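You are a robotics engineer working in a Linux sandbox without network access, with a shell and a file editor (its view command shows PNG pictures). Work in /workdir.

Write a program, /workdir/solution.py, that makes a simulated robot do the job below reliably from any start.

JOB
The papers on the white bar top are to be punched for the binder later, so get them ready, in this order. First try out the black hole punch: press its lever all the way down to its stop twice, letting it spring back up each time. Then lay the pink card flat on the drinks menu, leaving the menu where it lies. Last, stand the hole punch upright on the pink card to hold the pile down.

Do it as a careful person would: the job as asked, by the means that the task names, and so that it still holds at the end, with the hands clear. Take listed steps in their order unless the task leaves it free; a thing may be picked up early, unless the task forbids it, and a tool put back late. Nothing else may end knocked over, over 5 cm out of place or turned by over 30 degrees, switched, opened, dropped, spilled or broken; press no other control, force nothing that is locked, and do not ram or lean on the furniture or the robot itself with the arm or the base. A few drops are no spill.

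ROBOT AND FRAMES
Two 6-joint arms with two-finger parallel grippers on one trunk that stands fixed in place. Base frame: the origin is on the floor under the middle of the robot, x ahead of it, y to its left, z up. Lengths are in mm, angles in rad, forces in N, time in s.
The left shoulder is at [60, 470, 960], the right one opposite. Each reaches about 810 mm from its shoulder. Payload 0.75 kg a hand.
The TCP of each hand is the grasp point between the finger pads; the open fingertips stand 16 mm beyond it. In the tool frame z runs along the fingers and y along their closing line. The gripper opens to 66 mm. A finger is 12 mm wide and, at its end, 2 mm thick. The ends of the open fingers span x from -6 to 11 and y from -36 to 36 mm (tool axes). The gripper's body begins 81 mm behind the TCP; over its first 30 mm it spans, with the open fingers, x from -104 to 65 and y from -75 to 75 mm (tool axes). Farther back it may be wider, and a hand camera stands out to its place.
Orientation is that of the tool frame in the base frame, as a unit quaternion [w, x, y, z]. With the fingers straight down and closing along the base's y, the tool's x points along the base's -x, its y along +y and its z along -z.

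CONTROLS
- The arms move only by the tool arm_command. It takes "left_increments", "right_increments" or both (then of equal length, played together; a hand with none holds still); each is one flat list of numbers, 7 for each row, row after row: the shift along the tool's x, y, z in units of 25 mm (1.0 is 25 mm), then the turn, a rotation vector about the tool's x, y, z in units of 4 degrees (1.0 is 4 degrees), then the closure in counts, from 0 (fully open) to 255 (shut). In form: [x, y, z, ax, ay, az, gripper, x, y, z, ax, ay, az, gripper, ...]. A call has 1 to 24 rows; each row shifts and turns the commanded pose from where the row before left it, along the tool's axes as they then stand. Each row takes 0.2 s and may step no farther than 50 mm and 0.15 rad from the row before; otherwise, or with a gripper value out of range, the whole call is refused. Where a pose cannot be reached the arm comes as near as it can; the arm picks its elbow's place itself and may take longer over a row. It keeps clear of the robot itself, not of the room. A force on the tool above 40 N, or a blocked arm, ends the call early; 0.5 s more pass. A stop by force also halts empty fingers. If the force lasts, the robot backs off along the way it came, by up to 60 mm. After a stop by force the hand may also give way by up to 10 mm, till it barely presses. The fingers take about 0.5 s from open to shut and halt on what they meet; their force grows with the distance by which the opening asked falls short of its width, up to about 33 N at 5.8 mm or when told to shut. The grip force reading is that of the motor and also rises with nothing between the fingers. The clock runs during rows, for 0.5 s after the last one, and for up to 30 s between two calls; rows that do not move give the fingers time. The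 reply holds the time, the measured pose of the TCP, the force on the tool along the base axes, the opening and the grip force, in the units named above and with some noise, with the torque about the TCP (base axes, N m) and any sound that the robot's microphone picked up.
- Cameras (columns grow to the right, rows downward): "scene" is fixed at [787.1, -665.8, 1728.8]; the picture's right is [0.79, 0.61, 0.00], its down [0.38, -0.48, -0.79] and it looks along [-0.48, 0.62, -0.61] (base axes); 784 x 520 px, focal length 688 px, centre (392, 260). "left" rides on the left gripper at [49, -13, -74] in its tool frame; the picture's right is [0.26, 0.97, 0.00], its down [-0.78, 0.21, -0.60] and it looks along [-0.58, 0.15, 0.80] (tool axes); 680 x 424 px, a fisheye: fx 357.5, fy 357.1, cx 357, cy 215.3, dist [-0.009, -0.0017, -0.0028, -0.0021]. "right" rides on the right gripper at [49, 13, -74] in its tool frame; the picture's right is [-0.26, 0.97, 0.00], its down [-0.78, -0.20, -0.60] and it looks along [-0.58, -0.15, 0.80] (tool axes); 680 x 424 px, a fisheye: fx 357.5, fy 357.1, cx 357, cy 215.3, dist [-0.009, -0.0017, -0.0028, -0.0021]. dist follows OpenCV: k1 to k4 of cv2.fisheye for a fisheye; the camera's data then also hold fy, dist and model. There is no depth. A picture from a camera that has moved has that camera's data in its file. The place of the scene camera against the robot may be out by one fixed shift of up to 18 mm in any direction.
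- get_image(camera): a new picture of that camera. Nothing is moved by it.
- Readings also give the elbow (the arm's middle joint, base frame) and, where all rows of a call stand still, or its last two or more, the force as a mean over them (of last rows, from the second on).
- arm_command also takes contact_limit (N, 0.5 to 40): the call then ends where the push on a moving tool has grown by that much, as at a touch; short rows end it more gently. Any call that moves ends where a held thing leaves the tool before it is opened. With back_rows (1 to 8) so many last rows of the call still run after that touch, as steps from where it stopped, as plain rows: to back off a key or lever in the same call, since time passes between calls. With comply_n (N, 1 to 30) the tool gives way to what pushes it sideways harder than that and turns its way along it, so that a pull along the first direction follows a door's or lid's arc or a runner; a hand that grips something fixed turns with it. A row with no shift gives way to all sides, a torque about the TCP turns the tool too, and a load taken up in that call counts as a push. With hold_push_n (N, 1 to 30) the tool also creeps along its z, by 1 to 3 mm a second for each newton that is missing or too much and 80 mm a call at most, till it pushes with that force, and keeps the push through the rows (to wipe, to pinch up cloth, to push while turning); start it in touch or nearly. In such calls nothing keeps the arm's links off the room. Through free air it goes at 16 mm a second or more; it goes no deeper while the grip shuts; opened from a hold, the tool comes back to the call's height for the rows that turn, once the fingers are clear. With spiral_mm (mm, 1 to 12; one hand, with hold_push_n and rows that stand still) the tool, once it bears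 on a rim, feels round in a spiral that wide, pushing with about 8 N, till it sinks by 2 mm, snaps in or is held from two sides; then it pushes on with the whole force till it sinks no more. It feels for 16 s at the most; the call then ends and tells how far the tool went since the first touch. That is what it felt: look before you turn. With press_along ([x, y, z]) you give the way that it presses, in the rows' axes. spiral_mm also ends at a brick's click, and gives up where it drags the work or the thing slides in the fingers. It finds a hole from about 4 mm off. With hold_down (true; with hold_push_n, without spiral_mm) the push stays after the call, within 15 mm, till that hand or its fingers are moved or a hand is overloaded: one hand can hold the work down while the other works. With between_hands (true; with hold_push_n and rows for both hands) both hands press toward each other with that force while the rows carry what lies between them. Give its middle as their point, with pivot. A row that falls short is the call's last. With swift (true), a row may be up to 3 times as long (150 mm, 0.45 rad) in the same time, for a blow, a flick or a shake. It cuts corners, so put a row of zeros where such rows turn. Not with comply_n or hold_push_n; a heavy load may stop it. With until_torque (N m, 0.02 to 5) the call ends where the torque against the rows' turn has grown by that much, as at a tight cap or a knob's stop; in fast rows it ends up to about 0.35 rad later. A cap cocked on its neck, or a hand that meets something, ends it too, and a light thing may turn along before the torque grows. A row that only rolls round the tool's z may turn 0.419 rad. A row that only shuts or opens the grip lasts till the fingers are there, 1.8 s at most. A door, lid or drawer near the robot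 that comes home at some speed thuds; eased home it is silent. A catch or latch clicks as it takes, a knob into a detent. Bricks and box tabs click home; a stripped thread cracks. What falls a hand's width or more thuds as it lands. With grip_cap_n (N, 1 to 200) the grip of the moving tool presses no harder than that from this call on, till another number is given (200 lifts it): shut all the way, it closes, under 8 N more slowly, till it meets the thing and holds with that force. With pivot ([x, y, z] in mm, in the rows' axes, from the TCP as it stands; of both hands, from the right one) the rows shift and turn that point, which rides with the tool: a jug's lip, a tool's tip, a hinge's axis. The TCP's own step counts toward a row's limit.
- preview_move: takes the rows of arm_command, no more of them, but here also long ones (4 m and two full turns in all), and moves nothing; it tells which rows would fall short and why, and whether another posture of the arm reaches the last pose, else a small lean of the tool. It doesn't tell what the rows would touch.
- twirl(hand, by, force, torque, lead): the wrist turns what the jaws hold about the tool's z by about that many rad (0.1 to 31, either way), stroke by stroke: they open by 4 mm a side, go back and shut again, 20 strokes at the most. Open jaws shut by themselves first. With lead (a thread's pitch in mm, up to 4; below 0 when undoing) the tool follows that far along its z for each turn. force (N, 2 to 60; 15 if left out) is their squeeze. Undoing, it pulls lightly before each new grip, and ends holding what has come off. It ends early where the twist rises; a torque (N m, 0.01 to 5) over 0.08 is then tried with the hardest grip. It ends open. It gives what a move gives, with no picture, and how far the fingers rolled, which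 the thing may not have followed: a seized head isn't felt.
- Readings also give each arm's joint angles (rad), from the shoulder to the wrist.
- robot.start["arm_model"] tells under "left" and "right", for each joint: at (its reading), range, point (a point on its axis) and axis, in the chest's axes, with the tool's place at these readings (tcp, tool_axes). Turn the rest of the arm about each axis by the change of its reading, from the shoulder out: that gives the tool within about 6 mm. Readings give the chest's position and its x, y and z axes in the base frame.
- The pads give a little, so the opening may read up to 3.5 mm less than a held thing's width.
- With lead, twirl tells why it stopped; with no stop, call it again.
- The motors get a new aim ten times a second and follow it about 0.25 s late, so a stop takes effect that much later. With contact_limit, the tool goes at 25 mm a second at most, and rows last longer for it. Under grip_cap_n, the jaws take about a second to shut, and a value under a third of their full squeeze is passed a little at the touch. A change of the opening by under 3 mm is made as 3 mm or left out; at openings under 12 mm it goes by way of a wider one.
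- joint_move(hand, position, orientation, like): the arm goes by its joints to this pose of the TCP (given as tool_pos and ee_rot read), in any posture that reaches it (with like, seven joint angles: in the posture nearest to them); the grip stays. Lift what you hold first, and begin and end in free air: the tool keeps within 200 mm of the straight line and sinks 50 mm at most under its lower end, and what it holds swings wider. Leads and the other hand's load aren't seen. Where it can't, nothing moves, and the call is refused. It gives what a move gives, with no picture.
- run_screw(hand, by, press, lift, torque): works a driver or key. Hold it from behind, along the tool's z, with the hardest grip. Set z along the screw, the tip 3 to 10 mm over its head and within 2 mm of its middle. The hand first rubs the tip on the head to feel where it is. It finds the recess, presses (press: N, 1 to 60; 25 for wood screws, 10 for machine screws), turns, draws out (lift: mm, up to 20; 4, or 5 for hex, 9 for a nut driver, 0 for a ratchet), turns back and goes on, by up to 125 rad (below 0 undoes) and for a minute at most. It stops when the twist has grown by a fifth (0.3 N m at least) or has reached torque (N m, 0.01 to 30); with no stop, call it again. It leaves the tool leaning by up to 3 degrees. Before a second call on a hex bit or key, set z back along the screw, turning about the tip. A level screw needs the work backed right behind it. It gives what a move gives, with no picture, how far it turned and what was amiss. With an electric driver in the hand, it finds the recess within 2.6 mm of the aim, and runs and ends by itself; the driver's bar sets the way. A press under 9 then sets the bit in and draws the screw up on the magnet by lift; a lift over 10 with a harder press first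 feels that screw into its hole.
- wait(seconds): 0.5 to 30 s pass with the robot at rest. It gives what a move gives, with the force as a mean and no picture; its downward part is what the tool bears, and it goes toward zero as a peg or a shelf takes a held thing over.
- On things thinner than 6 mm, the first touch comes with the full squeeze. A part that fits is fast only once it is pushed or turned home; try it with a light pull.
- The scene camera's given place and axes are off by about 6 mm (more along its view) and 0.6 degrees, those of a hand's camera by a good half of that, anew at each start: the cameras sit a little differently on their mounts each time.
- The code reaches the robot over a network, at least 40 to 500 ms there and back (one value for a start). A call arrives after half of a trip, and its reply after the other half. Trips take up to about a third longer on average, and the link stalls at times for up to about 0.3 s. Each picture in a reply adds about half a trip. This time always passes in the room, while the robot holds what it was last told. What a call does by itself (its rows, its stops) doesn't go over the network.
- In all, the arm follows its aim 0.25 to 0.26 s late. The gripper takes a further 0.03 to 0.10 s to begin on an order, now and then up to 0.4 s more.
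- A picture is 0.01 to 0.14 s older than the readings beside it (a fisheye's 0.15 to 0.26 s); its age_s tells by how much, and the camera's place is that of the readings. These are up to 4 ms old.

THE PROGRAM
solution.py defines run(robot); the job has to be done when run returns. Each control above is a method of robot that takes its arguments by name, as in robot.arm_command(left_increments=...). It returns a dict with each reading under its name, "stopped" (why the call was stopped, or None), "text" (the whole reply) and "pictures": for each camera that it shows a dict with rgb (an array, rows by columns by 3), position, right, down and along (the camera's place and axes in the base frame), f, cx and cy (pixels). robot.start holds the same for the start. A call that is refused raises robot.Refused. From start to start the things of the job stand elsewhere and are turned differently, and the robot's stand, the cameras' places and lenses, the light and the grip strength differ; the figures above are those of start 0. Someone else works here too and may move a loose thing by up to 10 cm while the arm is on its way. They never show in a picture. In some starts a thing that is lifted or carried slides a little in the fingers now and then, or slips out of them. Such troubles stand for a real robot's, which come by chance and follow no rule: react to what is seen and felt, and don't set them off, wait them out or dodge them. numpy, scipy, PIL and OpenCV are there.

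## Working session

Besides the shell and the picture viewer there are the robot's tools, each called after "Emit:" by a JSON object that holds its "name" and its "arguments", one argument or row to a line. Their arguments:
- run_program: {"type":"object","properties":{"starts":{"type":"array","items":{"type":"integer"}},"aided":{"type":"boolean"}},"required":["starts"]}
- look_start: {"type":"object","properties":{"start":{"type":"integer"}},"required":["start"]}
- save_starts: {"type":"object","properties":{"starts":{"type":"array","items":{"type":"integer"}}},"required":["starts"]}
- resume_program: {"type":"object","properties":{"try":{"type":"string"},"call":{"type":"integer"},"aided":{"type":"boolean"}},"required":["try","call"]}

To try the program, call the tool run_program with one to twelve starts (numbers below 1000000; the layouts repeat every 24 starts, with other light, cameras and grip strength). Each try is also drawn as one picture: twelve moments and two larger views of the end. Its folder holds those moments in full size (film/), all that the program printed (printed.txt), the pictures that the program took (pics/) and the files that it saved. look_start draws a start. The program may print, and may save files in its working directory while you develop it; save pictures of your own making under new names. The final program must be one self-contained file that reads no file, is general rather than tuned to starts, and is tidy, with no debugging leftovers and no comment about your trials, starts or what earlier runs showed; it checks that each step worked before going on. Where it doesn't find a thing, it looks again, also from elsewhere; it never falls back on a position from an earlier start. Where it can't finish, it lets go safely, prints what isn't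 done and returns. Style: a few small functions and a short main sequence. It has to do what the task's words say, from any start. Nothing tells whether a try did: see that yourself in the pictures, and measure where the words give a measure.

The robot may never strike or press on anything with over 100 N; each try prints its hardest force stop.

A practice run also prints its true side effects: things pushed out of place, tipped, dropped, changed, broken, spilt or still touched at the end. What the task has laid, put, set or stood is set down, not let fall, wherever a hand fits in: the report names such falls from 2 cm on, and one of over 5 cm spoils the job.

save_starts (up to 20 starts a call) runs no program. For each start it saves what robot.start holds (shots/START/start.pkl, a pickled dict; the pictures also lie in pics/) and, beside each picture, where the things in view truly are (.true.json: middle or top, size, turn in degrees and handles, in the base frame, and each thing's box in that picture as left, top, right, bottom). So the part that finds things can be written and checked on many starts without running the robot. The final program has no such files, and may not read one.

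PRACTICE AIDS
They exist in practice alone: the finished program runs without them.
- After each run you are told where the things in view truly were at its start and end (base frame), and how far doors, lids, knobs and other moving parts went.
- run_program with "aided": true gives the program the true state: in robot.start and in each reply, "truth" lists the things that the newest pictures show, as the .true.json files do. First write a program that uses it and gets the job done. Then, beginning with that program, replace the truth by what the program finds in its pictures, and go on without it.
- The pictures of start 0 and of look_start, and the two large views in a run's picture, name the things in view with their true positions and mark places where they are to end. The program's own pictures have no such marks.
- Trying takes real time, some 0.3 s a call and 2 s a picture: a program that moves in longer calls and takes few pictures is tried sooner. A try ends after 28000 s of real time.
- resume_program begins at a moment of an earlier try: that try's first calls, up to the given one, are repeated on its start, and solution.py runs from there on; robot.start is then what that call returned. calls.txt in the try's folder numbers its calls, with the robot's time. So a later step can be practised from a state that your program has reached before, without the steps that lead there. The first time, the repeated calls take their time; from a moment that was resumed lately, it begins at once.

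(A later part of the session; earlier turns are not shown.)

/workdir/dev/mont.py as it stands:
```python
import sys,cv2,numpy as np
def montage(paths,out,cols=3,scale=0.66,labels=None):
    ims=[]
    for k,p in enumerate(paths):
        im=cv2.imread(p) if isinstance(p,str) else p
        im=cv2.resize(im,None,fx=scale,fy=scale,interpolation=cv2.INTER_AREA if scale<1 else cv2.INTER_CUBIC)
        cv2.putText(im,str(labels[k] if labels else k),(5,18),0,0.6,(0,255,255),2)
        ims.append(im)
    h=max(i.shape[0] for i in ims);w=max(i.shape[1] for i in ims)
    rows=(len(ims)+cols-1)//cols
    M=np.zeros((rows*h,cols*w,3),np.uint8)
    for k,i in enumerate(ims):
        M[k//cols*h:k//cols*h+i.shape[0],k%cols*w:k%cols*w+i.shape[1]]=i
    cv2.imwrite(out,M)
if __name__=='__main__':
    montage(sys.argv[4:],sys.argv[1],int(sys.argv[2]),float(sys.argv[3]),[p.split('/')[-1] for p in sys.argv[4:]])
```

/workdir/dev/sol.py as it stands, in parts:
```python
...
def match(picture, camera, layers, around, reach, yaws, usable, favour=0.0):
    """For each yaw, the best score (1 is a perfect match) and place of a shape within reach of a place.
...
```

```bash
cd /workdir; cat > dev/tr.sh <<'EOF'
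#!/bin/bash
# usage: tr.sh run fromcall tocall
awk -v a=$2 -v b=$3 '{ if (match($0,/^\[[0-9]+\]/)) n=substr($0,2,RLENGTH-2)+0; if (n>=a && n<=b) print }' /workdir/runs/$1/trace.txt | sed -E 's/ +/ /g; s/\[ /[/g; s/bar \[[^]]*\] //; s/ err//g' | cut -c1-${4:-170}
EOF
chmod +x dev/tr.sh; dev/tr.sh 008_start0 95 150
```

```text
[96] t=170 see r punch [0.5 0.9 0.2] card [2.2 1. 0.2] menu [2.3 2. 0.7] lev 1038.6
[97] t=170 see s cemp punch [0.3 0.8 0.1] card [2.9 1.6 0.3] menu [2.1 1.9 0.7] lev 1038.7
== take t=170 call 97
[98] t=173 line r tip [298.4 -261.2 0.7] miss [-0.9 -0.6 0. ] dq [0.1 -0.3 0. 0.3 -0.1 -0. ] F [0.3, 12.9, -4.7] w 35.9 0.0
[99] t=174 line r tip [327.8 -270.4 0.5] miss [0.3 0.2 -0.1] dq [-0.1 0.1 -0.2 0.1 0.1 0.1] F [1.2, 12.1, -4.9] w 35.9 0.1
[100] t=175 grip r tip [328.8 -271.6 0.2] miss [1.3 -0.9 -0.5] dq [-0.3 0. 0.2 -0.3 -0.2 0.2] F [1.2, 11.9, -1.1] w 1.2 33.1
[101] t=179 line r tip [335.8 -272.5 56.2] miss [-1.2 1.5 -0.5] dq [0.4 0. 0.2 -0.2 -0. 0.3] F [-2.0, 1.0, -7.9] w 1.2 32.4
== carry t=179 call 101
[102] t=183 line r tip [501.3 -105.1 52.5] miss [-1.3 1.5 -5.2] dq [0.2 0.2 0.7 -1. -0.3 1.2] F [-11.3, -9.8, -3.0] w 1.2 33.0
[104] t=184 see s emp punch [0.3 0.7 0.1] card [-171.2 -179.4 -32.7] menu [2. 2. 0.7] lev 1038.7
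[105] t=186 line r tip [503.2 -106.2 52. ] miss [0.6 0.4 5.3] dq [-0.1 -0.2 -0.5 0.4 -0.1 -0.4] F [-0.6, 2.7, 5.5] w 1.2 33.4
[106] t=188 grip r tip [503.2 -105.9 49.5] miss [0.6 0.6 2.8] dq [-0.1 -0.1 -0.4 0.4 -0.1 -0.4] F [-2.8, -2.2, 4.4] w 24.2 0.0
[107] t=190 line r tip [499.7 -104.7 20.9] miss [-0. 2.7 3.3] dq [0.1 0.1 -0.6 0.2 -0. -0.4] F [-13.9, -12.2, -7.5] w 44.1 0.0
[108] t=194 line r tip [470.5 -112.3 81.2] miss [-1.3 3.1 3.6] dq [0.2 0.1 -0.7 0.3 0.2 -0.3] F [-11.9, -14.1, -11.3] w 44.1 0.1
[109] t=197 travel r tip [480.3 -125.2 118.2] miss [-1.4 2.8 3.1] dq [0.2 -0.1 -0.5 0.3 -0.1 -0.3] F [-14.1, -18.0, -14.7] w 65.9 0.1
[110] t=197 see r c punch [0.5 0.6 0.1] card [2.4 2.9 0.7] menu [2.3 1.9 0.7] lev 1038.4
[112] t=206 travel r tip [269.7 -473.6 143.7] miss [-4.9 1.7 5.6] dq [-0.1 -1.5 0. 0.6 -0.2 -0.1] F [8.6, 1.8, 9.0] w 65.9 0.0
[114] t=214 travel l tip [457. 150.5 69.9] miss [1.1 -2.3 -7.1] dq [0.3 1. -0.2 -0. 0.7 -0.7] F [1.3, -2.4, 5.9] w 44.1 0.0
[119] t=218 see l p punch [-0.5 1.1 0.1] card [1.6 3.3 0.7] menu [1.5 2.3 0.8] lev 1039.1
[120] t=218 see s cemp punch [-0.4 1.3 0.1] card [0.7 3.7 0.7] menu [1.6 2.5 0.8] lev 1039.1
== take t=218 call 120
[121] t=220 line l tip [488.7 146. 68. ] miss [1.3 2.2 0.8] dq [-0.5 -0.2 0.2 -0.3 -0.6 0.2] F [-11.2, 9.4, -3.0] w 44.1 0.1
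[125] t=224 line l tip [514. 137. 60.5] miss [-1.2 1.4 1.1] dq [-0.1 -0.5 0.6 -0.9 -0.4 1. ] F [-11.3, 10.4, -3.3] w 44.1 0.0
[130] t=229 grip l tip [513.7 136.3 60.5] miss [-1.5 0.7 1.1] dq [0.2 -0.3 0.3 -0.5 0.4 0.6] F [8.0, -7.7, -0.2] w 9.0 33.0
[131] t=231 line l tip [514.7 135. 67.5] miss [-0.5 -0.6 -13.9] dq [0.2 0.8 1. -0.9 0.3 1.2] F [0.4, -1.4, -14.0] w 9.0 33.1
== carry t=232 call 132
[133] t=236 line l tip [517.4 -78.9 86.3] miss [-0.7 0.8 2.4] dq [0. -0.3 0.3 -0.3 -0. 0. ] F [-13.9, 30.1, -11.9] w 9.0 33.1
[134] t=236 see s cem punch [-2.4 220.3 7.1] card [-81.6 -15.6 -51.5] menu [1.5 2.5 0.8] lev 1039.1
 !! stopped 135 stopped in row 4 (left hand): the force on the tool passed its limit at 40 N (the readings are from after the stop); the commanded pose is now the measure
[135] t=238 line l tip [499.8 -87.6 63.7] miss [0. 0. 0.] dq [0. 0. 0. 0. 0. 0.] F [-13.3, 27.8, -8.0] w 9.0 32.4
Trying to stand the punch on the card: the left arm was held up (stopped in row 4 (left hand): the force on the tool passed its limit at 40 N (the readings are from after
== let_go t=238 call 135
[136] t=239 line l tip [500.3 -88.1 65. ] miss [0.5 -0.5 5. ] dq [-0.1 0.1 -1. 1.1 0.1 -0.8] F [-2.3, 5.5, -11.8] w 9.0 32.8
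[137] t=240 grip l tip [499.7 -89. 75.4] miss [-0.1 -1.3 15.4] dq [-0.1 -0.5 -1.1 0.3 -0.7 0.2] F [13.6, -28.8, 3.1] w 36.3 0.7
[138] t=242 line l tip [448.3 -66.1 86.8] miss [1.6 -0.8 9.9] dq [-0.3 -0.3 -0.8 0.3 -0.7 0.4] F [12.6, -26.0, -0.4] w 36.3 1.2
[140] t=250 travel l tip [263.9 474.4 145.2] miss [-2.5 3.2 8.9] dq [-3.5 -2.1 -0.1 2.6 -1.4 -2.1] F [8.3, -0.6, 10.6] w 65.9 0.0
[142] t=261 travel r tip [492.3 -132. 105.1] miss [2.9 3.6 -16.5] dq [0.3 1.5 0.4 -0.7 0.1 -0.2] F [-16.0, -16.2, -13.5] w 65.9 0.1
[143] t=261 see r cem punch [16.6 -70.5 53.4] card [-56.7 -63.1 0.7] menu [1.3 2.4 0.8] lev 1039.1
[144] t=261 see s emp punch [0.1 4.8 0. ] card [-56.6 -63.3 0.7] menu [1.4 2.2 0.8] lev 1039.1
== slide_card t=261 call 144
[145] t=268 travel r tip [456.5 -94. 70.5] miss [2. -0.7 -1. ] dq [-0.3 0.2 -0.2 0.2 -0. -0.1] F [19.3, 17.2, 13.1] w 0.0 25.8
[148] t=270 see r punch [0.1 4.8 0. ] card [-56.6 -63.3 0.7] menu [1.4 2.2 0.8] lev 1039.1
[149] t=270 see s emp punch [-0. 4.8 0.2] card [-56.6 -63.3 0.7] menu [1.4 2.1 0.8] lev 1039.1
[150] t=276 travel r tip [431.4 -109.1 128.8] miss [-0.1 0.1 1. ] dq [-0. -0.2 0.3 0. -0.3 0. ] F [-17.9, -10.3, -15.9] w 65.5 0.1
```

View /workdir/runs/008_start0/film.png

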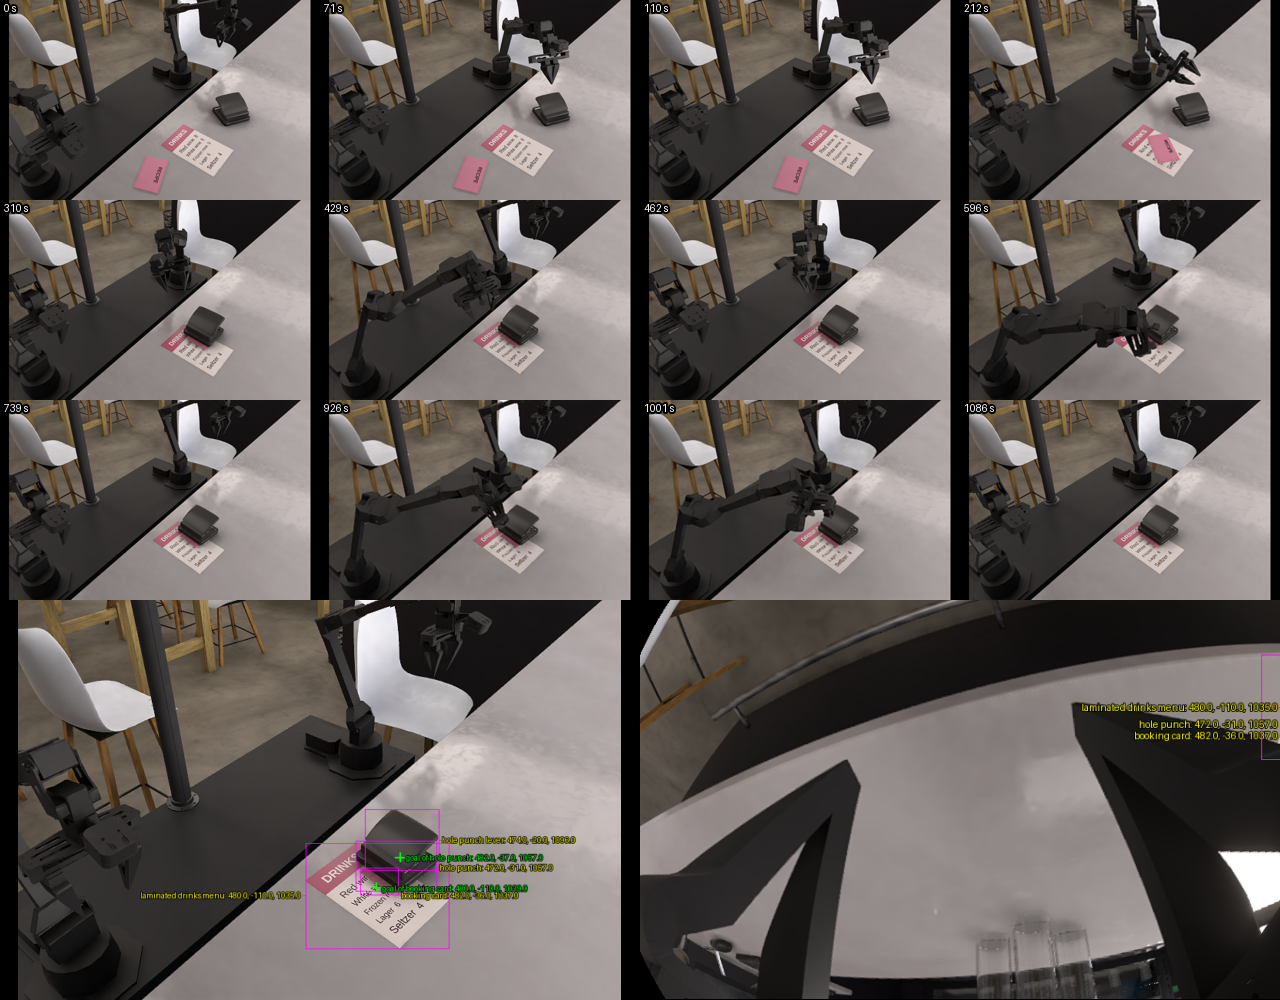

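```bash
cd /workdir; dev/tr.sh 008_start1 26 75 | grep -v " line l"; dev/tr.sh 008_start1 128 169 | grep -v " see s"; grep heights runs/008*/trace.txt | sed 's/runs.008_//; s/.trace.txt//'
```

```text
[28] t=66 see l mp punch [-2.9 4.3 0.6] card [3.1 2.9 1.5] menu [0.6 4.1 0.3] lev 1037.3
[29] t=66 see s cemp punch [-2.9 4. 0.5] card [3.2 3.1 1.5] menu [0.6 4.1 0.3] lev 1037.4
heights [1.6 -2.5 -3.7 -8.8]
Trying to press the punch's lever twice: the lever was not felt at its stop.
== let_go t=76 call 36
[37] t=81 travel l tip [584.8 295.3 165.5] miss [0.1 1.4 4.9] dq [-0.1 -0.3 -0.3 -0.1 -0.2 0.5] F [-27.5, 3.7, -21.6] w 65.9 0.1
[38] t=81 see l mp punch [-4.5 5.5 0.9] card [2.4 3.5 1.6] menu [-0.4 4.7 0.4] lev 1037.4
== press_lever t=81 call 38
[39] t=87 travel l tip [661.6 253.7 125.7] miss [0.8 -0.1 -4.3] dq [0.1 0.2 0.2 -0.2 -0.1 -0.3] F [10.7, -2.6, 10.8] w 0.0 25.8
[44] t=91 see l p punch [-5.2 5.7 1.3] card [2.4 3.5 1.6] menu [-0.6 4.7 0.4] lev 1037.5
[45] t=91 see s cemp punch [-4.9 5.4 1. ] card [2.4 3.6 1.6] menu [-0.7 4.6 0.4] lev 1037.6
heights [16.6 15.1 14.4 12.3 11.1 9.1 5.6 2. 3.4 3.5 2.4]
[59] t=107 see l p punch [-4.7 5.4 2.1] card [2.4 3.5 1.6] menu [-0.8 4.6 0.4] lev 1037.7
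[60] t=107 see s cemp punch [-5. 5.2 1.2] card [2.4 3.7 1.6] menu [-0.9 4.6 0.4] lev 1037.7
== press_lever t=107 call 60
[61] t=109 travel l tip [659.2 254.5 134.6] miss [-1.1 1.1 4.6] dq [-0.2 -0.4 -0.1 0.5 0.1 -0.4] F [-26.9, 9.9, -16.5] w 0.0 26.0
[66] t=112 see l p punch [-5.4 5.3 1.4] card [2.3 3.7 1.6] menu [-1.1 4.6 0.4] lev 1037.8
[67] t=112 see s cemp punch [-5.5 5.2 1.2] card [2.3 3.8 1.6] menu [-1.1 4.6 0.4] lev 1037.8
[131] t=223 line r tip [503.4 22.6 51. ] miss [0.9 -1.1 2.3] dq [-0.1 -0.1 -0.2 0. 0.2 -0. ] F [11.3, 18.4, 4.5] w 1.1 33.5
[132] t=224 grip r tip [502.8 23.3 51.7] miss [0.3 -0.4 3. ] dq [0. -0.1 -0.2 -0.2 0.2 0.1] F [2.4, 1.8, -2.6] w 24.1 0.0
[133] t=226 line r tip [485.3 17.7 27.5] miss [-1.1 -0.8 5.7] dq [0.1 -0.8 0.6 -0.3 -0.4 0. ] F [-13.9, -20.9, -8.6] w 44.3 0.0
[134] t=230 line r tip [455.8 9.1 88.4] miss [-2.9 -0.7 6.6] dq [0.4 -0.6 0.1 -0.6 0.2 0. ] F [-13.4, -22.0, -12.9] w 44.3 0.2
[135] t=236 travel r tip [268.6 -475.2 145.1] miss [-8.8 0. 7.9] dq [-0.2 -2.4 0.2 0.3 -0.2 -0.1] F [8.3, 1.6, 9.8] w 64.2 0.0
[137] t=242 travel l tip [512.2 56.7 108.3] miss [5.4 -1.5 -14. ] dq [-0. 2.2 -1.8 -0.6 1.1 -0.2] F [-22.8, 18.1, -16.3] w 65.9 0.0
[138] t=242 see l ce punch [-5.9 4.8 1. ] card [-1.9 3.8 0.5] menu [-1.3 4.4 1.4] lev 1038.9
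 !! stopped 139 stopped in row 4 (left hand): the force on the tool passed its limit at 40 N (the readings are from after the stop); the commanded pose is now the measure
[139] t=244 travel l tip [516.6 65. 105.9] miss [0. 0. 0.] dq [0. 0. 0. 0. 0. 0.] F [-25.1, 20.2, -18.7] w 65.9 0.0
Trying to stand the punch on the card: the left arm stopped on its way: stopped in row 4 (left hand): the force on the tool passed its limit at 40 N (the readings are fro
== let_go t=244 call 139
 !! stopped 140 stopped in row 4 (left hand): the force on the tool passed its limit at 40 N (the readings are from after the stop); the commanded pose is now the measure
[140] t=246 travel l tip [523. 71.6 91.5] miss [0. 0. 0.] dq [0. 0. 0. 0. 0. 0.] F [-21.3, 17.3, -17.1] w 44.1 0.0
Trying to stand the punch on the card: the left arm stopped on its way: stopped in row 4 (left hand): the force on the tool passed its limit at 40 N (the readings are fro
== let_go t=246 call 140
[142] t=256 travel l tip [614.2 241.8 69.6] miss [-2. 2. -7.8] dq [-0.3 -0.6 1.4 1.2 -0.8 -0.1] F [19.1, -16.1, 2.7] w 44.1 0.0
[147] t=260 see l punch [-5.9 4.8 1. ] card [-1.9 3.8 0.5] menu [-1.3 4.4 1.4] lev 1038.9
== take t=260 call 148
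[149] t=262 line l tip [648.2 250.9 68.5] miss [-0.3 1.4 0.5] dq [-0.1 -0.2 0.2 0. -0.1 -0.1] F [-18.8, 12.9, -4.1] w 44.1 0.1
[150] t=263 line l tip [677.2 258.6 60.3] miss [1.1 0.6 0.3] dq [-0.1 0.2 -0.4 0.2 0. -0.4] F [-21.1, 12.8, -4.6] w 44.1 0.1
[151] t=265 grip l tip [677.6 258.4 60.2] miss [1.5 0.4 0.2] dq [-0.1 0.3 -0.5 0.1 0. 0. ] F [-17.4, 12.5, 0.4] w 8.7 32.9
[152] t=266 line l tip [676.9 259.1 71. ] miss [0.8 1. -10.9] dq [-0.1 0.5 0.6 0.1 0.1 0.4] F [-7.7, 5.2, -12.4] w 8.7 32.5
== carry t=269 call 155
[156] t=274 line l tip [512.6 35. 98. ] miss [-5.9 0.5 13.6] dq [0.5 -1.3 0. -0.2 0.4 -0.4] F [-12.8, 24.1, -10.3] w 8.7 32.8
[159] t=278 line l tip [520.7 35.9 62.8] miss [2.3 1.3 7.3] dq [-0.1 0.1 -1. -0.4 0.4 -0.2] F [-0.3, -0.4, 5.5] w 8.7 33.1
[160] t=279 grip l tip [520.6 35.5 61.6] miss [2.1 0.9 6.1] dq [-0.1 0.1 -0.8 -0.4 0.3 -0.2] F [0.9, -2.0, 5.3] w 43.9 0.1
[161] t=280 line l tip [520.3 35.8 61.3] miss [1.9 1.3 -1.2] dq [-0.1 0.2 0.1 -0.6 0.1 -0.5] F [0.4, -0.1, -6.4] w 43.9 0.0
[165] t=285 line l tip [456.2 36.2 82. ] miss [0.3 -1.1 2.1] dq [0.1 0.2 -0.4 -0.5 0.2 0.1] F [10.2, -22.3, 2.2] w 43.9 0.1
[167] t=296 travel l tip [490.6 106. 159.1] miss [-3.3 4.3 9.3] dq [-0.2 -1.1 -0.1 -0.2 0.4 1. ] F [-0.8, 2.0, 4.5] w 64.8 0.1
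[168] t=296 see l mp punch [-2. 3.9 0.8] card [-2.9 4.8 0.5] menu [-1.1 4.1 0.4] lev 1039.0
[169] t=301 travel l tip [260.3 471.3 130.8] miss [-3.8 2. -3.8] dq [-1.4 -1. 1.5 0.8 -0.5 -1.4] F [9.4, -1.0, 11.8] w 64.8 0.0
All done.
start0:heights [11.8 11.2  9.4  7.3  7.3  6.1  4.8  2.   2.2  1.5  1.7]
start0:heights [13.6 11.8 10.3  9.3  7.8  7.   5.1  3.5  1.7  2.9  2.4]
start1:heights [ 1.6 -2.5 -3.7 -8.8]
start1:heights [16.6 15.1 14.4 12.3 11.1  9.1  5.6  2.   3.4  3.5  2.4]
start1:heights [14.3 12.7 11.2  9.5  7.6  5.3  2.9  2.2  2.4  2.3]
start2:heights [ 8.8  6.1  7.2  4.8  3.9  3.4  1.7  0.1 -0.4 -2.8 -4.5 -4.8 -5. ]
start2:heights [4.9 6.2 7.3 6.3 4.5]
start5:heights [6.6 5.3 5.5 6.6 6. ]
start5:heights [7.8 4.5 5.2 6.3 4.6]
start7:heights [13.6 12.7 13.8 14.1 14.3 12.4 11.9  9.9  9.2  5.8  5.7  5.   2.2  2.4  3. ]
start7:heights [14.6 12.9 12.3 12.4 11.8 11.2  9.5  7.4  6.1  4.2  3.6  2.9  2.7]
start9:heights [19.4 18.1 12.8 11.3 11.3  8.8  8.9  6.4  5.4  5.1  6.2  5.7]
start9:heights [17.8 17.6 12.6 11.2 10.4  9.6  7.4  5.2  5.8  5.8]
```

View /workdir/runs/008_start1/film.png

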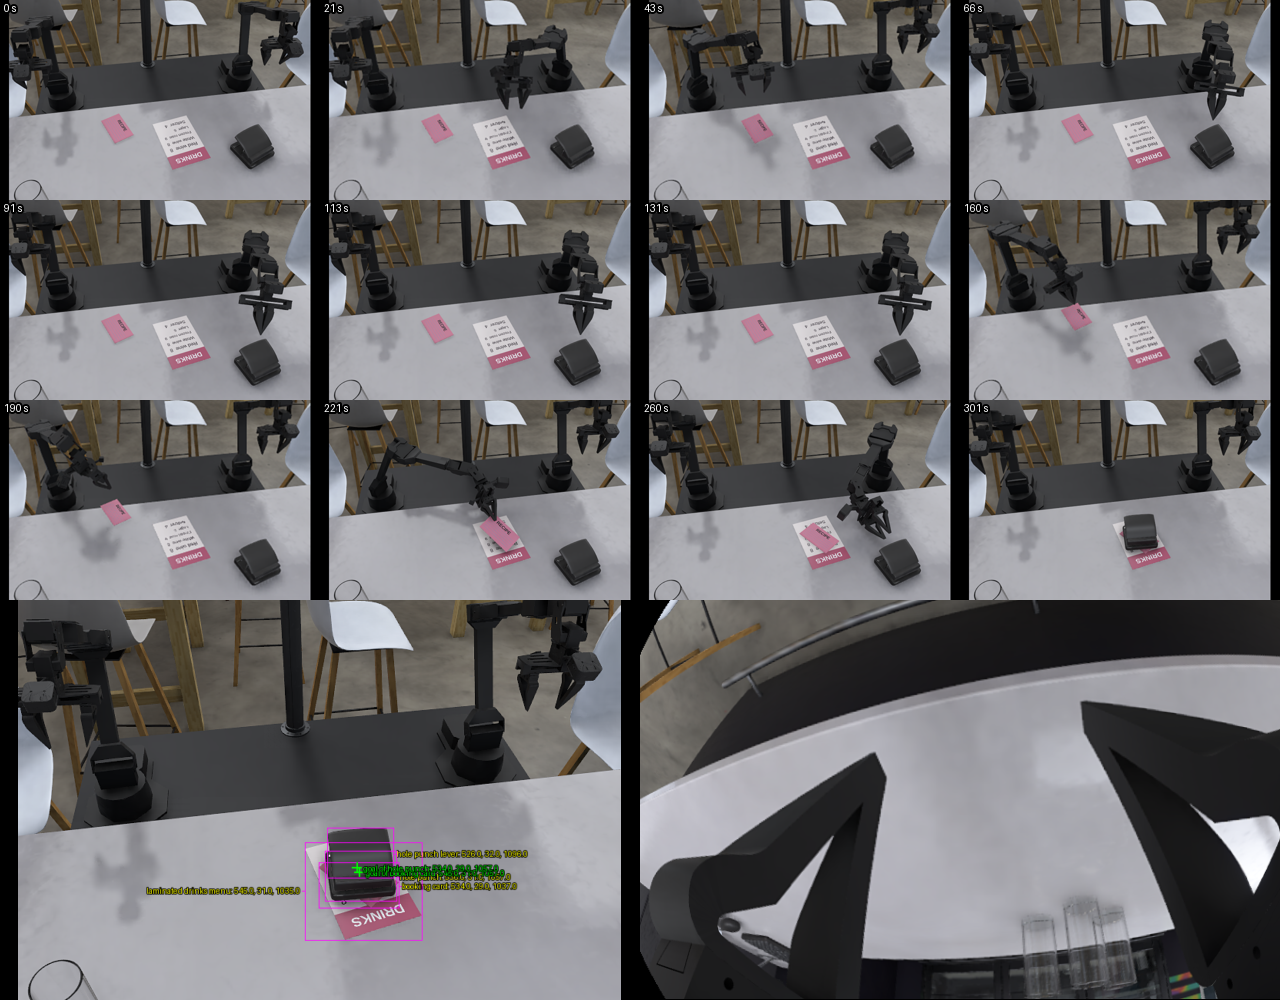

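```bash
cd /workdir; dev/tr.sh 008_start5 22 50 ; dev/tr.sh 008_start5 108 122;  cd runs/008_start5/film; ls; python3 /workdir/dev/mont.py /tmp/m.png 3 0.55 $(ls *.png | sed -n '3,5p;10,12p')
```

```text
[22] t=61 travel r tip [249.6 -459.5 135.6] miss [-8.4 2.2 -0.3] dq [-0.2 -2.4 1.8 0.7 -0.8 0.3] F [8.0, 1.0, 6.7] w 65.9 0.1
== press_lever t=61 call 22
[23] t=64 travel l tip [476.6 270.3 122.1] miss [2.6 1.2 -7.9] dq [-0.2 0.8 0.2 -0.2 0.3 -0.4] F [-13.8, 8.2, -11.9] w 0.0 17.2
[26] t=66 see l mp punch [-4.7 -4.5 -0.1] card [-9.6 -1.1 -0. ] menu [-7.3 -1.9 0.1] lev 1039.4
[27] t=66 see s cemp punch [-4.6 -4.4 -0.2] card [-9.5 -1.1 -0. ] menu [-7.3 -2. 0.1] lev 1039.4
[28] t=70 line l tip [474.6 268. 76.3] miss [-0. -0.5 -0.8] dq [0.1 0.1 0.1 -0. -0. -0.1] F [16.7, -8.4, 10.2] w 0.0 16.9
[29] t=72 line l tip [479.5 263.5 58.2] miss [-0. 0.9 6.6] dq [-0. -0.6 -0.2 -0.2 -0.1 0.5] F [6.2, -1.8, 15.5] w 0.0 16.8
[30] t=73 line l tip [480. 263.3 56.9] miss [0.5 0.6 9.3] dq [-0. -0.5 -0.8 -0.2 0.3 0.5] F [10.0, -5.6, 17.2] w 0.0 17.3
[31] t=74 line l tip [479.8 263.3 57. ] miss [0.3 0.7 13.5] dq [-0. -1.3 -0.3 -0.2 -0.6 0.5] F [12.3, -5.5, 17.8] w 0.0 17.1
[32] t=75 line l tip [479.6 263.5 58.1] miss [0.1 0.8 18.6] dq [-0. -1.6 -0.7 -0.2 -0.3 0.5] F [13.2, -6.2, 17.5] w 0.0 17.5
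[33] t=76 line l tip [479.5 263.5 57.5] miss [-0. 0.8 22. ] dq [-0. -1.9 -0.9 -0.2 -0.4 0.6] F [15.4, -6.5, 19.3] w 0.0 17.9
[34] t=79 line l tip [473.9 270.4 129.9] miss [-0.7 1.9 0.7] dq [-0.2 -0.2 0.1 0.1 0.2 0. ] F [-15.8, 7.8, -12.9] w 0.0 17.1
heights [6.6 5.3 5.5 6.6 6. ]
[35] t=79 see l mp punch [-2.1 -4.6 0.3] card [-9.5 -1.3 -0.1] menu [-7.1 -2.1 0. ] lev 1039.5
[36] t=79 see s cemp punch [-3.6 -4.5 -0.2] card [-9.6 -1.4 -0.1] menu [-7.1 -2.2 0. ] lev 1039.8
== press_lever t=79 call 36
[37] t=82 travel l tip [475.1 269.9 130.8] miss [-0.5 1.4 0.8] dq [-0.2 -0.2 0.1 0.1 0. -0. ] F [-15.9, 7.5, -14.3] w 0.0 17.2
[38] t=82 see l mp punch [-3.2 -4.7 -0.1] card [-9.6 -1.4 -0.1] menu [-7. -2.3 0. ] lev 1040.0
[39] t=82 see s cemp punch [-3.3 -4.7 -0.3] card [-9.6 -1.5 -0.2] menu [-6.9 -2.3 -0. ] lev 1040.1
[40] t=86 line l tip [477.5 266.7 76.6] miss [1.6 -1.6 -1.1] dq [0.1 0.4 -0.3 -0.1 -0.1 0.2] F [16.9, -8.9, 9.7] w 0.0 17.3
[42] t=88 line l tip [480.2 263.6 59.9] miss [-0.5 1.3 7.8] dq [-0.1 -0.6 -0.6 -0. 0.4 -0.2] F [2.4, -1.6, 14.5] w 0.0 17.2
[43] t=89 line l tip [480.8 262.3 56.6] miss [-0. -0. 8.5] dq [0. -0.5 -0.8 -0. 0.3 -0.2] F [10.0, -5.3, 17.0] w 0.0 17.5
[44] t=90 line l tip [480.4 262.5 57.3] miss [-0.4 0.2 13.2] dq [0. -1.2 -0.4 -0. -0.3 -0.2] F [14.2, -6.2, 16.0] w 0.0 17.1
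[45] t=91 line l tip [480.1 262.9 58.4] miss [-0.7 0.5 18.3] dq [0. -1.5 -0.9 -0.1 0.1 -0.2] F [13.9, -6.3, 16.7] w 0.0 17.6
[46] t=92 line l tip [480.1 262.9 56.7] miss [-0.7 0.5 20.6] dq [0. -1.7 -1. -0.1 -0. -0.2] F [14.9, -7.5, 18.6] w 0.0 17.1
[47] t=95 line l tip [474.2 269.9 130.2] miss [-1.7 1.7 0.5] dq [-0.2 -0.3 0.3 0.1 0.2 -0.5] F [-14.2, 8.1, -13.6] w 0.0 17.3
heights [7.8 4.5 5.2 6.3 4.6]
[48] t=95 see l mp punch [-2.3 -4.8 0.3] card [-9.6 -1.6 -0.2] menu [-6.9 -2.4 -0. ] lev 1040.1
[49] t=95 see s cemp punch [-3.2 -4.6 -0.3] card [-9.7 -1.6 -0.2] menu [-6.8 -2.4 -0.1] lev 1040.3
== slide_card t=95 call 49
[50] t=101 travel l tip [260.2 460.9 134.9] miss [-5.4 -1.5 2.7] dq [0. -1.4 0.5 0.4 -0.1 0.3] F [9.0, -1.0, 9.4] w 65.9 0.1
[109] t=225 line l tip [356.7 344.3 89.4] miss [-2.1 0.7 0.8] dq [-0. -0.4 0.2 0.2 0.2 -0.1] F [3.4, -0.7, -7.6] w 0.0 17.4
[110] t=229 travel l tip [439.7 304.3 129.2] miss [1. 2.5 1.7] dq [-0.5 0.1 -0.3 0.3 0.2 -0.4] F [-10.8, 0.9, -8.1] w 65.9 0.1
[111] t=229 see l ep punch [-5.9 -4.8 -0.1] card [-6.1 -1.9 0.1] menu [-5.7 -2.1 0. ] lev 1040.6
== turn_punch t=229 call 111
[112] t=236 travel l tip [345.8 310.5 90.5] miss [-2.2 -1. 2. ] dq [0.4 -0.6 0.3 -0.1 -0.3 0.1] F [10.8, -5.0, 9.9] w 0.0 17.6
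[115] t=238 see l m punch [-4.8 -5.2 -0.2] card [-5.5 -2.3 0. ] menu [-5.1 -2.5 -0. ] lev 1040.4
[116] t=238 see s cemp punch [-3.1 -5.6 -0.4] card [-5.6 -2.4 0. ] menu [-5.3 -2.5 0. ] lev 1040.2
[117] t=242 line l tip [386.7 294.3 7.3] miss [1.8 -0.1 -0.1] dq [-0.3 0.3 -0.2 0.3 -0.1 -0.1] F [-0.5, -0.3, 6.9] w 0.0 17.2
[119] t=251 line l tip [377.4 375.8 90.3] miss [-1.7 0.5 1.3] dq [-0.2 -0.4 0.1 0.3 0.1 -0.7] F [1.4, -1.4, -7.5] w 0.0 17.7
[120] t=255 travel l tip [447.5 311.9 127.2] miss [-0.1 1.1 -0.3] dq [-0.1 -0.1 0.1 -0.1 0. -0.4] F [-15.3, 2.1, -13.0] w 65.5 0.1
[121] t=255 see l ep punch [-5.1 -5.7 -0.5] card [-6. -2.4 0.1] menu [-5.6 -2.5 0.1] lev 1040.4
[121] t=255 travel l tip [447. 311.8 127. ] miss [-0.1 1.1 -0.3] dq [-0.1 -0.1 0.1 -0.1 0. -0.4] F [-15.3, 2.1, -13.0] w 65.5 0.1
Trying to stand the punch on the card: the left arm has no clear way.
== let_go t=255 call 121
[121] t=255 travel l tip [447. 311.8 127. ] miss [-0.1 1.1 -0.3] dq [-0.1 -0.1 0.1 -0.1 0. -0.4] F [-15.3, 2.1, -13.0] w 65.5 0.1
Trying to stand the punch on the card: the left arm has no clear way.
== let_go t=255 call 121
[121] t=255 travel l tip [447. 311.8 127. ] miss [-0.1 1.1 -0.3] dq [-0.1 -0.1 0.1 -0.1 0. -0.4] F [-15.3, 2.1, -13.0] w 65.5 0.1
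Trying to stand the punch on the card: the left arm has no clear way.
== let_go t=255 call 121
[121] t=255 travel l tip [447. 311.8 127. ] miss [-0.1 1.1 -0.3] dq [-0.1 -0.1 0.1 -0.1 0. -0.4] F [-15.3, 2.1, -13.0] w 65.5 0.1
Trying to stand the punch on the card: the left arm has no clear way.
== let_go t=255 call 121
[121] t=255 travel l tip [447. 311.8 127. ] miss [-0.1 1.1 -0.3] dq [-0.1 -0.1 0.1 -0.1 0. -0.4] F [-15.3, 2.1, -13.0] w 65.5 0.1
Trying to stand the punch on the card: the left arm has no clear way.
== let_go t=255 call 121
[121] t=255 travel l tip [447. 311.8 127. ] miss [-0.1 1.1 -0.3] dq [-0.1 -0.1 0.1 -0.1 0. -0.4] F [-15.3, 2.1, -13.0] w 65.5 0.1
Trying to stand the punch on the card: the left arm has no clear way.
== let_go t=255 call 121
[121] t=255 travel l tip [447. 311.8 127. ] miss [-0.1 1.1 -0.3] dq [-0.1 -0.1 0.1 -0.1 0. -0.4] F [-15.3, 2.1, -13.0] w 65.5 0.1
Trying to stand the punch on the card: the left arm has no clear way.
== let_go t=255 call 121
[121] t=255 travel l tip [447. 311.8 127. ] miss [-0.1 1.1 -0.3] dq [-0.1 -0.1 0.1 -0.1 0. -0.4] F [-15.3, 2.1, -13.0] w 65.5 0.1
Trying to stand the punch on the card: the left arm has no clear way.
== let_go t=255 call 121
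[121] t=255 travel l tip [447. 311.8 127. ] miss [-0.1 1.1 -0.3] dq [-0.1 -0.1 0.1 -0.1 0. -0.4] F [-15.3, 2.1, -13.0] w 65.5 0.1
Trying to stand the punch on the card: the left arm has no clear way.
== let_go t=255 call 121
[121] t=255 travel l tip [447. 311.8 127. ] miss [-0.1 1.1 -0.3] dq [-0.1 -0.1 0.1 -0.1 0. -0.4] F [-15.3, 2.1, -13.0] w 65.5 0.1
Trying to stand the punch on the card: the left arm has no clear way.
== let_go t=255 call 121
[122] t=262 travel l tip [264.6 462.7 135.9] miss [-2.4 0.4 2.8] dq [-0.3 -0.8 0. 0.2 -0.1 -0. ] F [9.7, -0.6, 9.2] w 65.5 0.0
Not done: stand the punch on the card.
00_0s.png
01_19s.png
02_41s.png
03_66s.png
04_80s.png
05_95s.png
06_115s.png
07_131s.png
08_161s.png
09_190s.png
10_225s.png
11_262s.png
```

View /workdir/runs/008_start5/film.png

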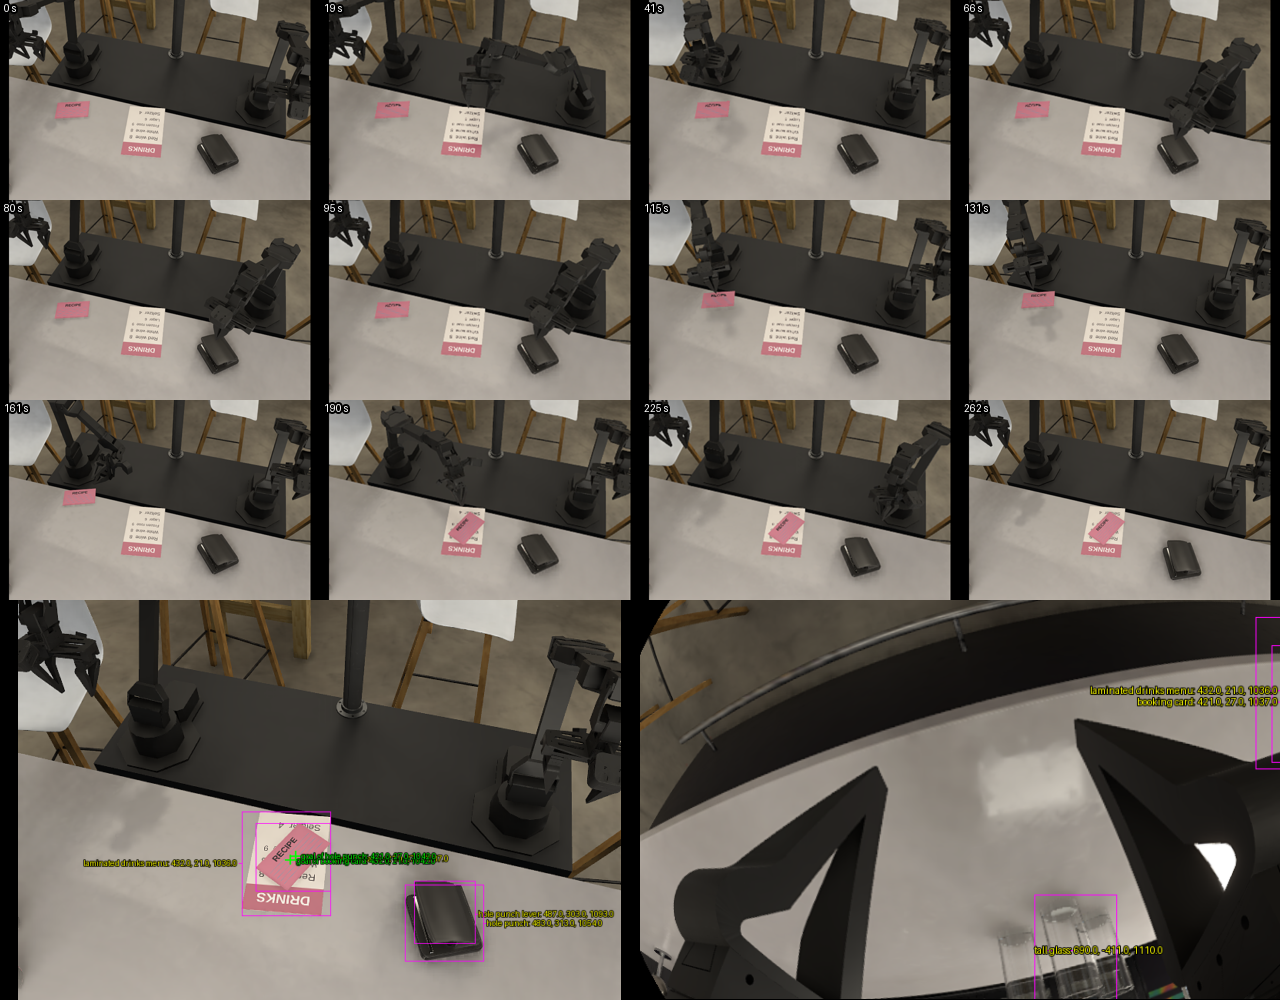

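```bash
cd /workdir; dev/tr.sh 008_start7 138 169 150| head -32; echo; dev/tr.sh 008_start9 135 180 150
```

```text
[138] t=266 line r tip [507.2 -12.8 67.2] miss [-1.4 -1. -0.6] dq [-0.1 -0.1 -0.1 -0.7 0.5 0.8] F [-16.4, -11.5, -3.4] w 43.1 0.1
[142] t=272 line r tip [510.5 16.7 58.4] miss [1. -0.5 -1.6] dq [-0.1 0.1 -0.1 -0.4 0. 0. ] F [-18.9, -12.5, -3.1] w 43.1 0.0
[147] t=278 grip r tip [509.9 17.1 62.1] miss [0.4 -0.1 2.1] dq [0.1 -0.3 0.3 0. -0.5 -0.2] F [11.9, 8.0, -0.5] w 9.0 32.1
[148] t=280 line r tip [509.3 15.6 77.1] miss [-0.2 -1.6 -5. ] dq [-0.1 -0.4 1.5 0.2 -0.4 -1.1] F [-7.7, -3.8, -10.7] w 9.0 32.0
== carry t=282 call 150
[151] t=287 line r tip [436.7 -200.6 89. ] miss [3. -0.9 4.5] dq [-0.3 0. -0.3 0.9 -0.1 -0.3] F [17.2, 4.1, -3.4] w 9.0 32.2
[153] t=288 see s cem punch [74.1 219. -2.4] card [76.6 2.1 70.1] menu [-5. 1.3 0.1] lev 1038.0
[154] t=291 line r tip [507.7 -197.8 85.7] miss [-2.2 1.1 1.2] dq [0.1 -0.2 0.2 0.2 0.2 -0.3] F [-14.7, -4.4, -6.5] w 9.0 31.7
[155] t=291 see s em punch [-6.9 209. 16.6] card [76.6 2.1 70.1] menu [-16.7 -18.3 4.5] lev 1038.0
[156] t=294 line r tip [511.5 -198. 64. ] miss [1.6 0.9 8.5] dq [0.1 -0.3 -0.9 -0.1 -0.2 1.4] F [-0.2, -1.0, 6.5] w 9.0 32.5
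[157] t=297 grip r tip [511.9 -198.2 63.9] miss [2. 0.7 8.4] dq [0.1 -0.3 -0.9 -0.1 -0.3 1.3] F [0.3, 0.9, -0.1] w 44.0 0.0
[158] t=298 line r tip [509.6 -198.4 69.2] miss [-0.3 0.4 6.7] dq [0.1 -0.5 -0.4 -0.1 -0.2 1.3] F [1.7, 0.3, -8.5] w 44.0 0.1
[163] t=305 line r tip [489.2 -256.6 80.6] miss [1.2 1.1 1.2] dq [0.1 0.3 -0.3 0.4 0.2 -0.5] F [13.8, 2.7, -1.1] w 44.0 0.1
[165] t=313 travel r tip [489.5 -174. 125. ] miss [-2.4 6.4 -2.1] dq [0.7 0.2 0.1 0.1 -0.3 -0.1] F [-14.0, -11.0, -13.8] w 65.1 0.1
[166] t=313 see r e punch [-4.7 -5.5 -1.3] card [75.6 0.9 70.1] menu [-16.7 -18.5 4.6] lev 1038.0
[167] t=313 see s ep punch [-6.7 0.6 0.5] card [75.6 1. 70.1] menu [-16.7 -18.5 4.6] lev 1038.0
== slide_card t=313 call 167
Trying to lay the card on the menu: no way to get at the card.
== let_go t=313 call 167
== slide_card t=313 call 167
Trying to lay the card on the menu: no way to get at the card.
== let_go t=313 call 167
== slide_card t=313 call 167
Trying to lay the card on the menu: no way to get at the card.
== let_go t=313 call 167
== slide_card t=313 call 167
Trying to lay the card on the menu: no way to get at the card.
== let_go t=313 call 167
== slide_card t=313 call 167
Trying to lay the card on the menu: no way to get at the card.
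== let_go t=313 call 167
== slide_card t=313 call 167

[136] t=266 travel l tip [545.4 171.8 123. ] miss [1.9 -0.7 0.6] dq [0.1 1. -1.9 -0.3 0.9 0.6] F [-21.6, 8.2, -13.0] w 65.9 0.0
[137] t=266 see l p punch [-2.2 4.9 0.3] card [0.8 3.8 -0.2] menu [2.2 4.2 -0.5] lev 1041.7
== turn_punch t=266 call 137
[139] t=276 travel l tip [592.8 226. 84.3] miss [-0.5 0.7 3.6] dq [-0. -0.2 -0.3 -0.1 0.2 -0.2] F [-2.5, 0.7, 1.5] w 0.0 25.7
[143] t=279 see l punch [-2.2 4.9 0.3] card [0.8 3.8 -0.2] menu [2.2 4.2 -0.5] lev 1041.7
[144] t=279 see s cemp punch [0.8 3.8 0.3] card [0.7 3.9 -0.1] menu [2.2 4.2 -0.4] lev 1041.9
[145] t=283 line l tip [626.6 183.1 8.4] miss [-0.8 0.1 1.5] dq [0.1 -0.6 0.8 -0.3 -0.5 -0.1] F [-28.0, 11.7, -11.2] w 0.0 25.3
[147] t=291 line l tip [522.3 227.7 77. ] miss [-1.5 -1.2 -3.6] dq [0.1 -0.1 0.8 0.3 -0.4 -0.2] F [-1.0, 0.0, -9.6] w 0.0 26.4
[148] t=296 travel l tip [525.1 163.1 114.5] miss [-2.2 -1. 0. ] dq [0.2 -0.4 0.7 0. -0.3 -0.7] F [-12.1, 12.5, -9.1] w 65.9 0.0
[149] t=296 see l p punch [1. 3. 0.4] card [0.8 3.8 -0.1] menu [2.3 4.1 -0.4] lev 1042.0
[152] t=309 travel l tip [551.5 198.4 80.7] miss [3.9 2.8 1.5] dq [-0.4 0.2 -0.5 0.2 -0.2 1.4] F [1.1, -0.2, 3.3] w 45.1 0.0
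[157] t=313 see l p punch [0.5 2.7 0.3] card [1.1 3.5 -0.2] menu [2.7 3.9 -0.5] lev 1041.7
[158] t=313 see s cemp punch [1.4 2.8 0.2] card [1.1 3.5 -0.1] menu [2.6 3.9 -0.4] lev 1041.8
== take t=313 call 158
[159] t=315 line l tip [546.8 162.6 70.4] miss [-0.4 0.6 1.7] dq [-0.1 -0.3 0.2 0.1 -0. -0.3] F [-22.6, 4.3, -6.5] w 45.1 0.0
[161] t=318 line l tip [545.3 134.7 57.8] miss [-1.1 1.3 -1.8] dq [-0.1 0.1 -0. -0.3 0.6 0.2] F [-22.1, 7.4, -4.5] w 45.1 0.1
[164] t=320 grip l tip [545.9 132.5 61.4] miss [-0.5 -0.9 1.8] dq [0.1 -0. -0.1 0.4 0.1 -0.6] F [3.4, -2.9, 0.2] w 9.6 33.4
[165] t=322 line l tip [547. 133.6 76.8] miss [0.6 0.1 -4.8] dq [0.1 0.1 0.3 -0.6 -0.2 -0.3] F [-12.2, 2.5, -12.5] w 8.9 33.0
== carry t=323 call 166
[167] t=327 line l tip [515.3 -65. 78.4] miss [-1.7 1.5 -5.7] dq [-0.1 -0.3 1. 0.3 0.3 -0.4] F [-20.8, 18.5, -9.2] w 8.9 33.0
[169] t=328 see s em punch [24.4 201.8 -27.8] card [5.1 35.5 3.9] menu [2.7 4.3 -0.6] lev 1041.8
[170] t=331 line l tip [518.4 -68.2 66.4] miss [1.3 -1.8 11.3] dq [0.1 -0. -1.1 0.8 -0.5 -0.1] F [13.1, -9.9, 8.8] w 9.2 33.6
[171] t=333 grip l tip [518.3 -68.4 66.8] miss [1.2 -2. 11.7] dq [0.1 -0. -1.1 1.1 -0.5 -0.4] F [-2.1, 1.6, -0.8] w 44.4 0.1
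[172] t=334 line l tip [517.4 -67.5 64.8] miss [0.3 -1.1 2.7] dq [0.1 0.1 -0.3 0.4 -0.3 0.2] F [-11.4, 9.1, -6.4] w 44.4 0.1
[174] t=337 line l tip [492.3 -8.3 87.3] miss [0.4 1.5 5.5] dq [-0.1 -0.4 0. 0.4 -0.1 -0.2] F [16.1, -13.9, 1.5] w 44.4 0.0
[175] t=342 travel l tip [260.8 464.5 139.8] miss [-6. -2.3 6.2] dq [-0.2 -1.9 0.2 0.8 -0.4 -0.7] F [9.5, -0.2, 10.4] w 65.9 0.1
[176] t=346 travel r tip [499.2 -118.9 110.4] miss [1.9 4.8 -12.2] dq [0.6 1.5 -0.7 -0.6 0.3 0.3] F [-20.5, -11.6, -12.4] w 65.9 0.0
[177] t=346 see r em punch [2.1 0.2 -0.8] card [1.2 41.6 3.8] menu [2.4 4.5 -0.5] lev 1041.5
[178] t=346 see s emp punch [-0.6 3.7 -0.3] card [1.2 41.5 3.8] menu [2.5 4.4 -0.5] lev 1041.6
[179] t=352 travel r tip [265.5 -458.1 139.8] miss [-4.9 2. 1.7] dq [0. -1.5 0.8 0.5 -0.5 0.2] F [9.1, 2.2, 9.3] w 65.9 0.0
All done.
```

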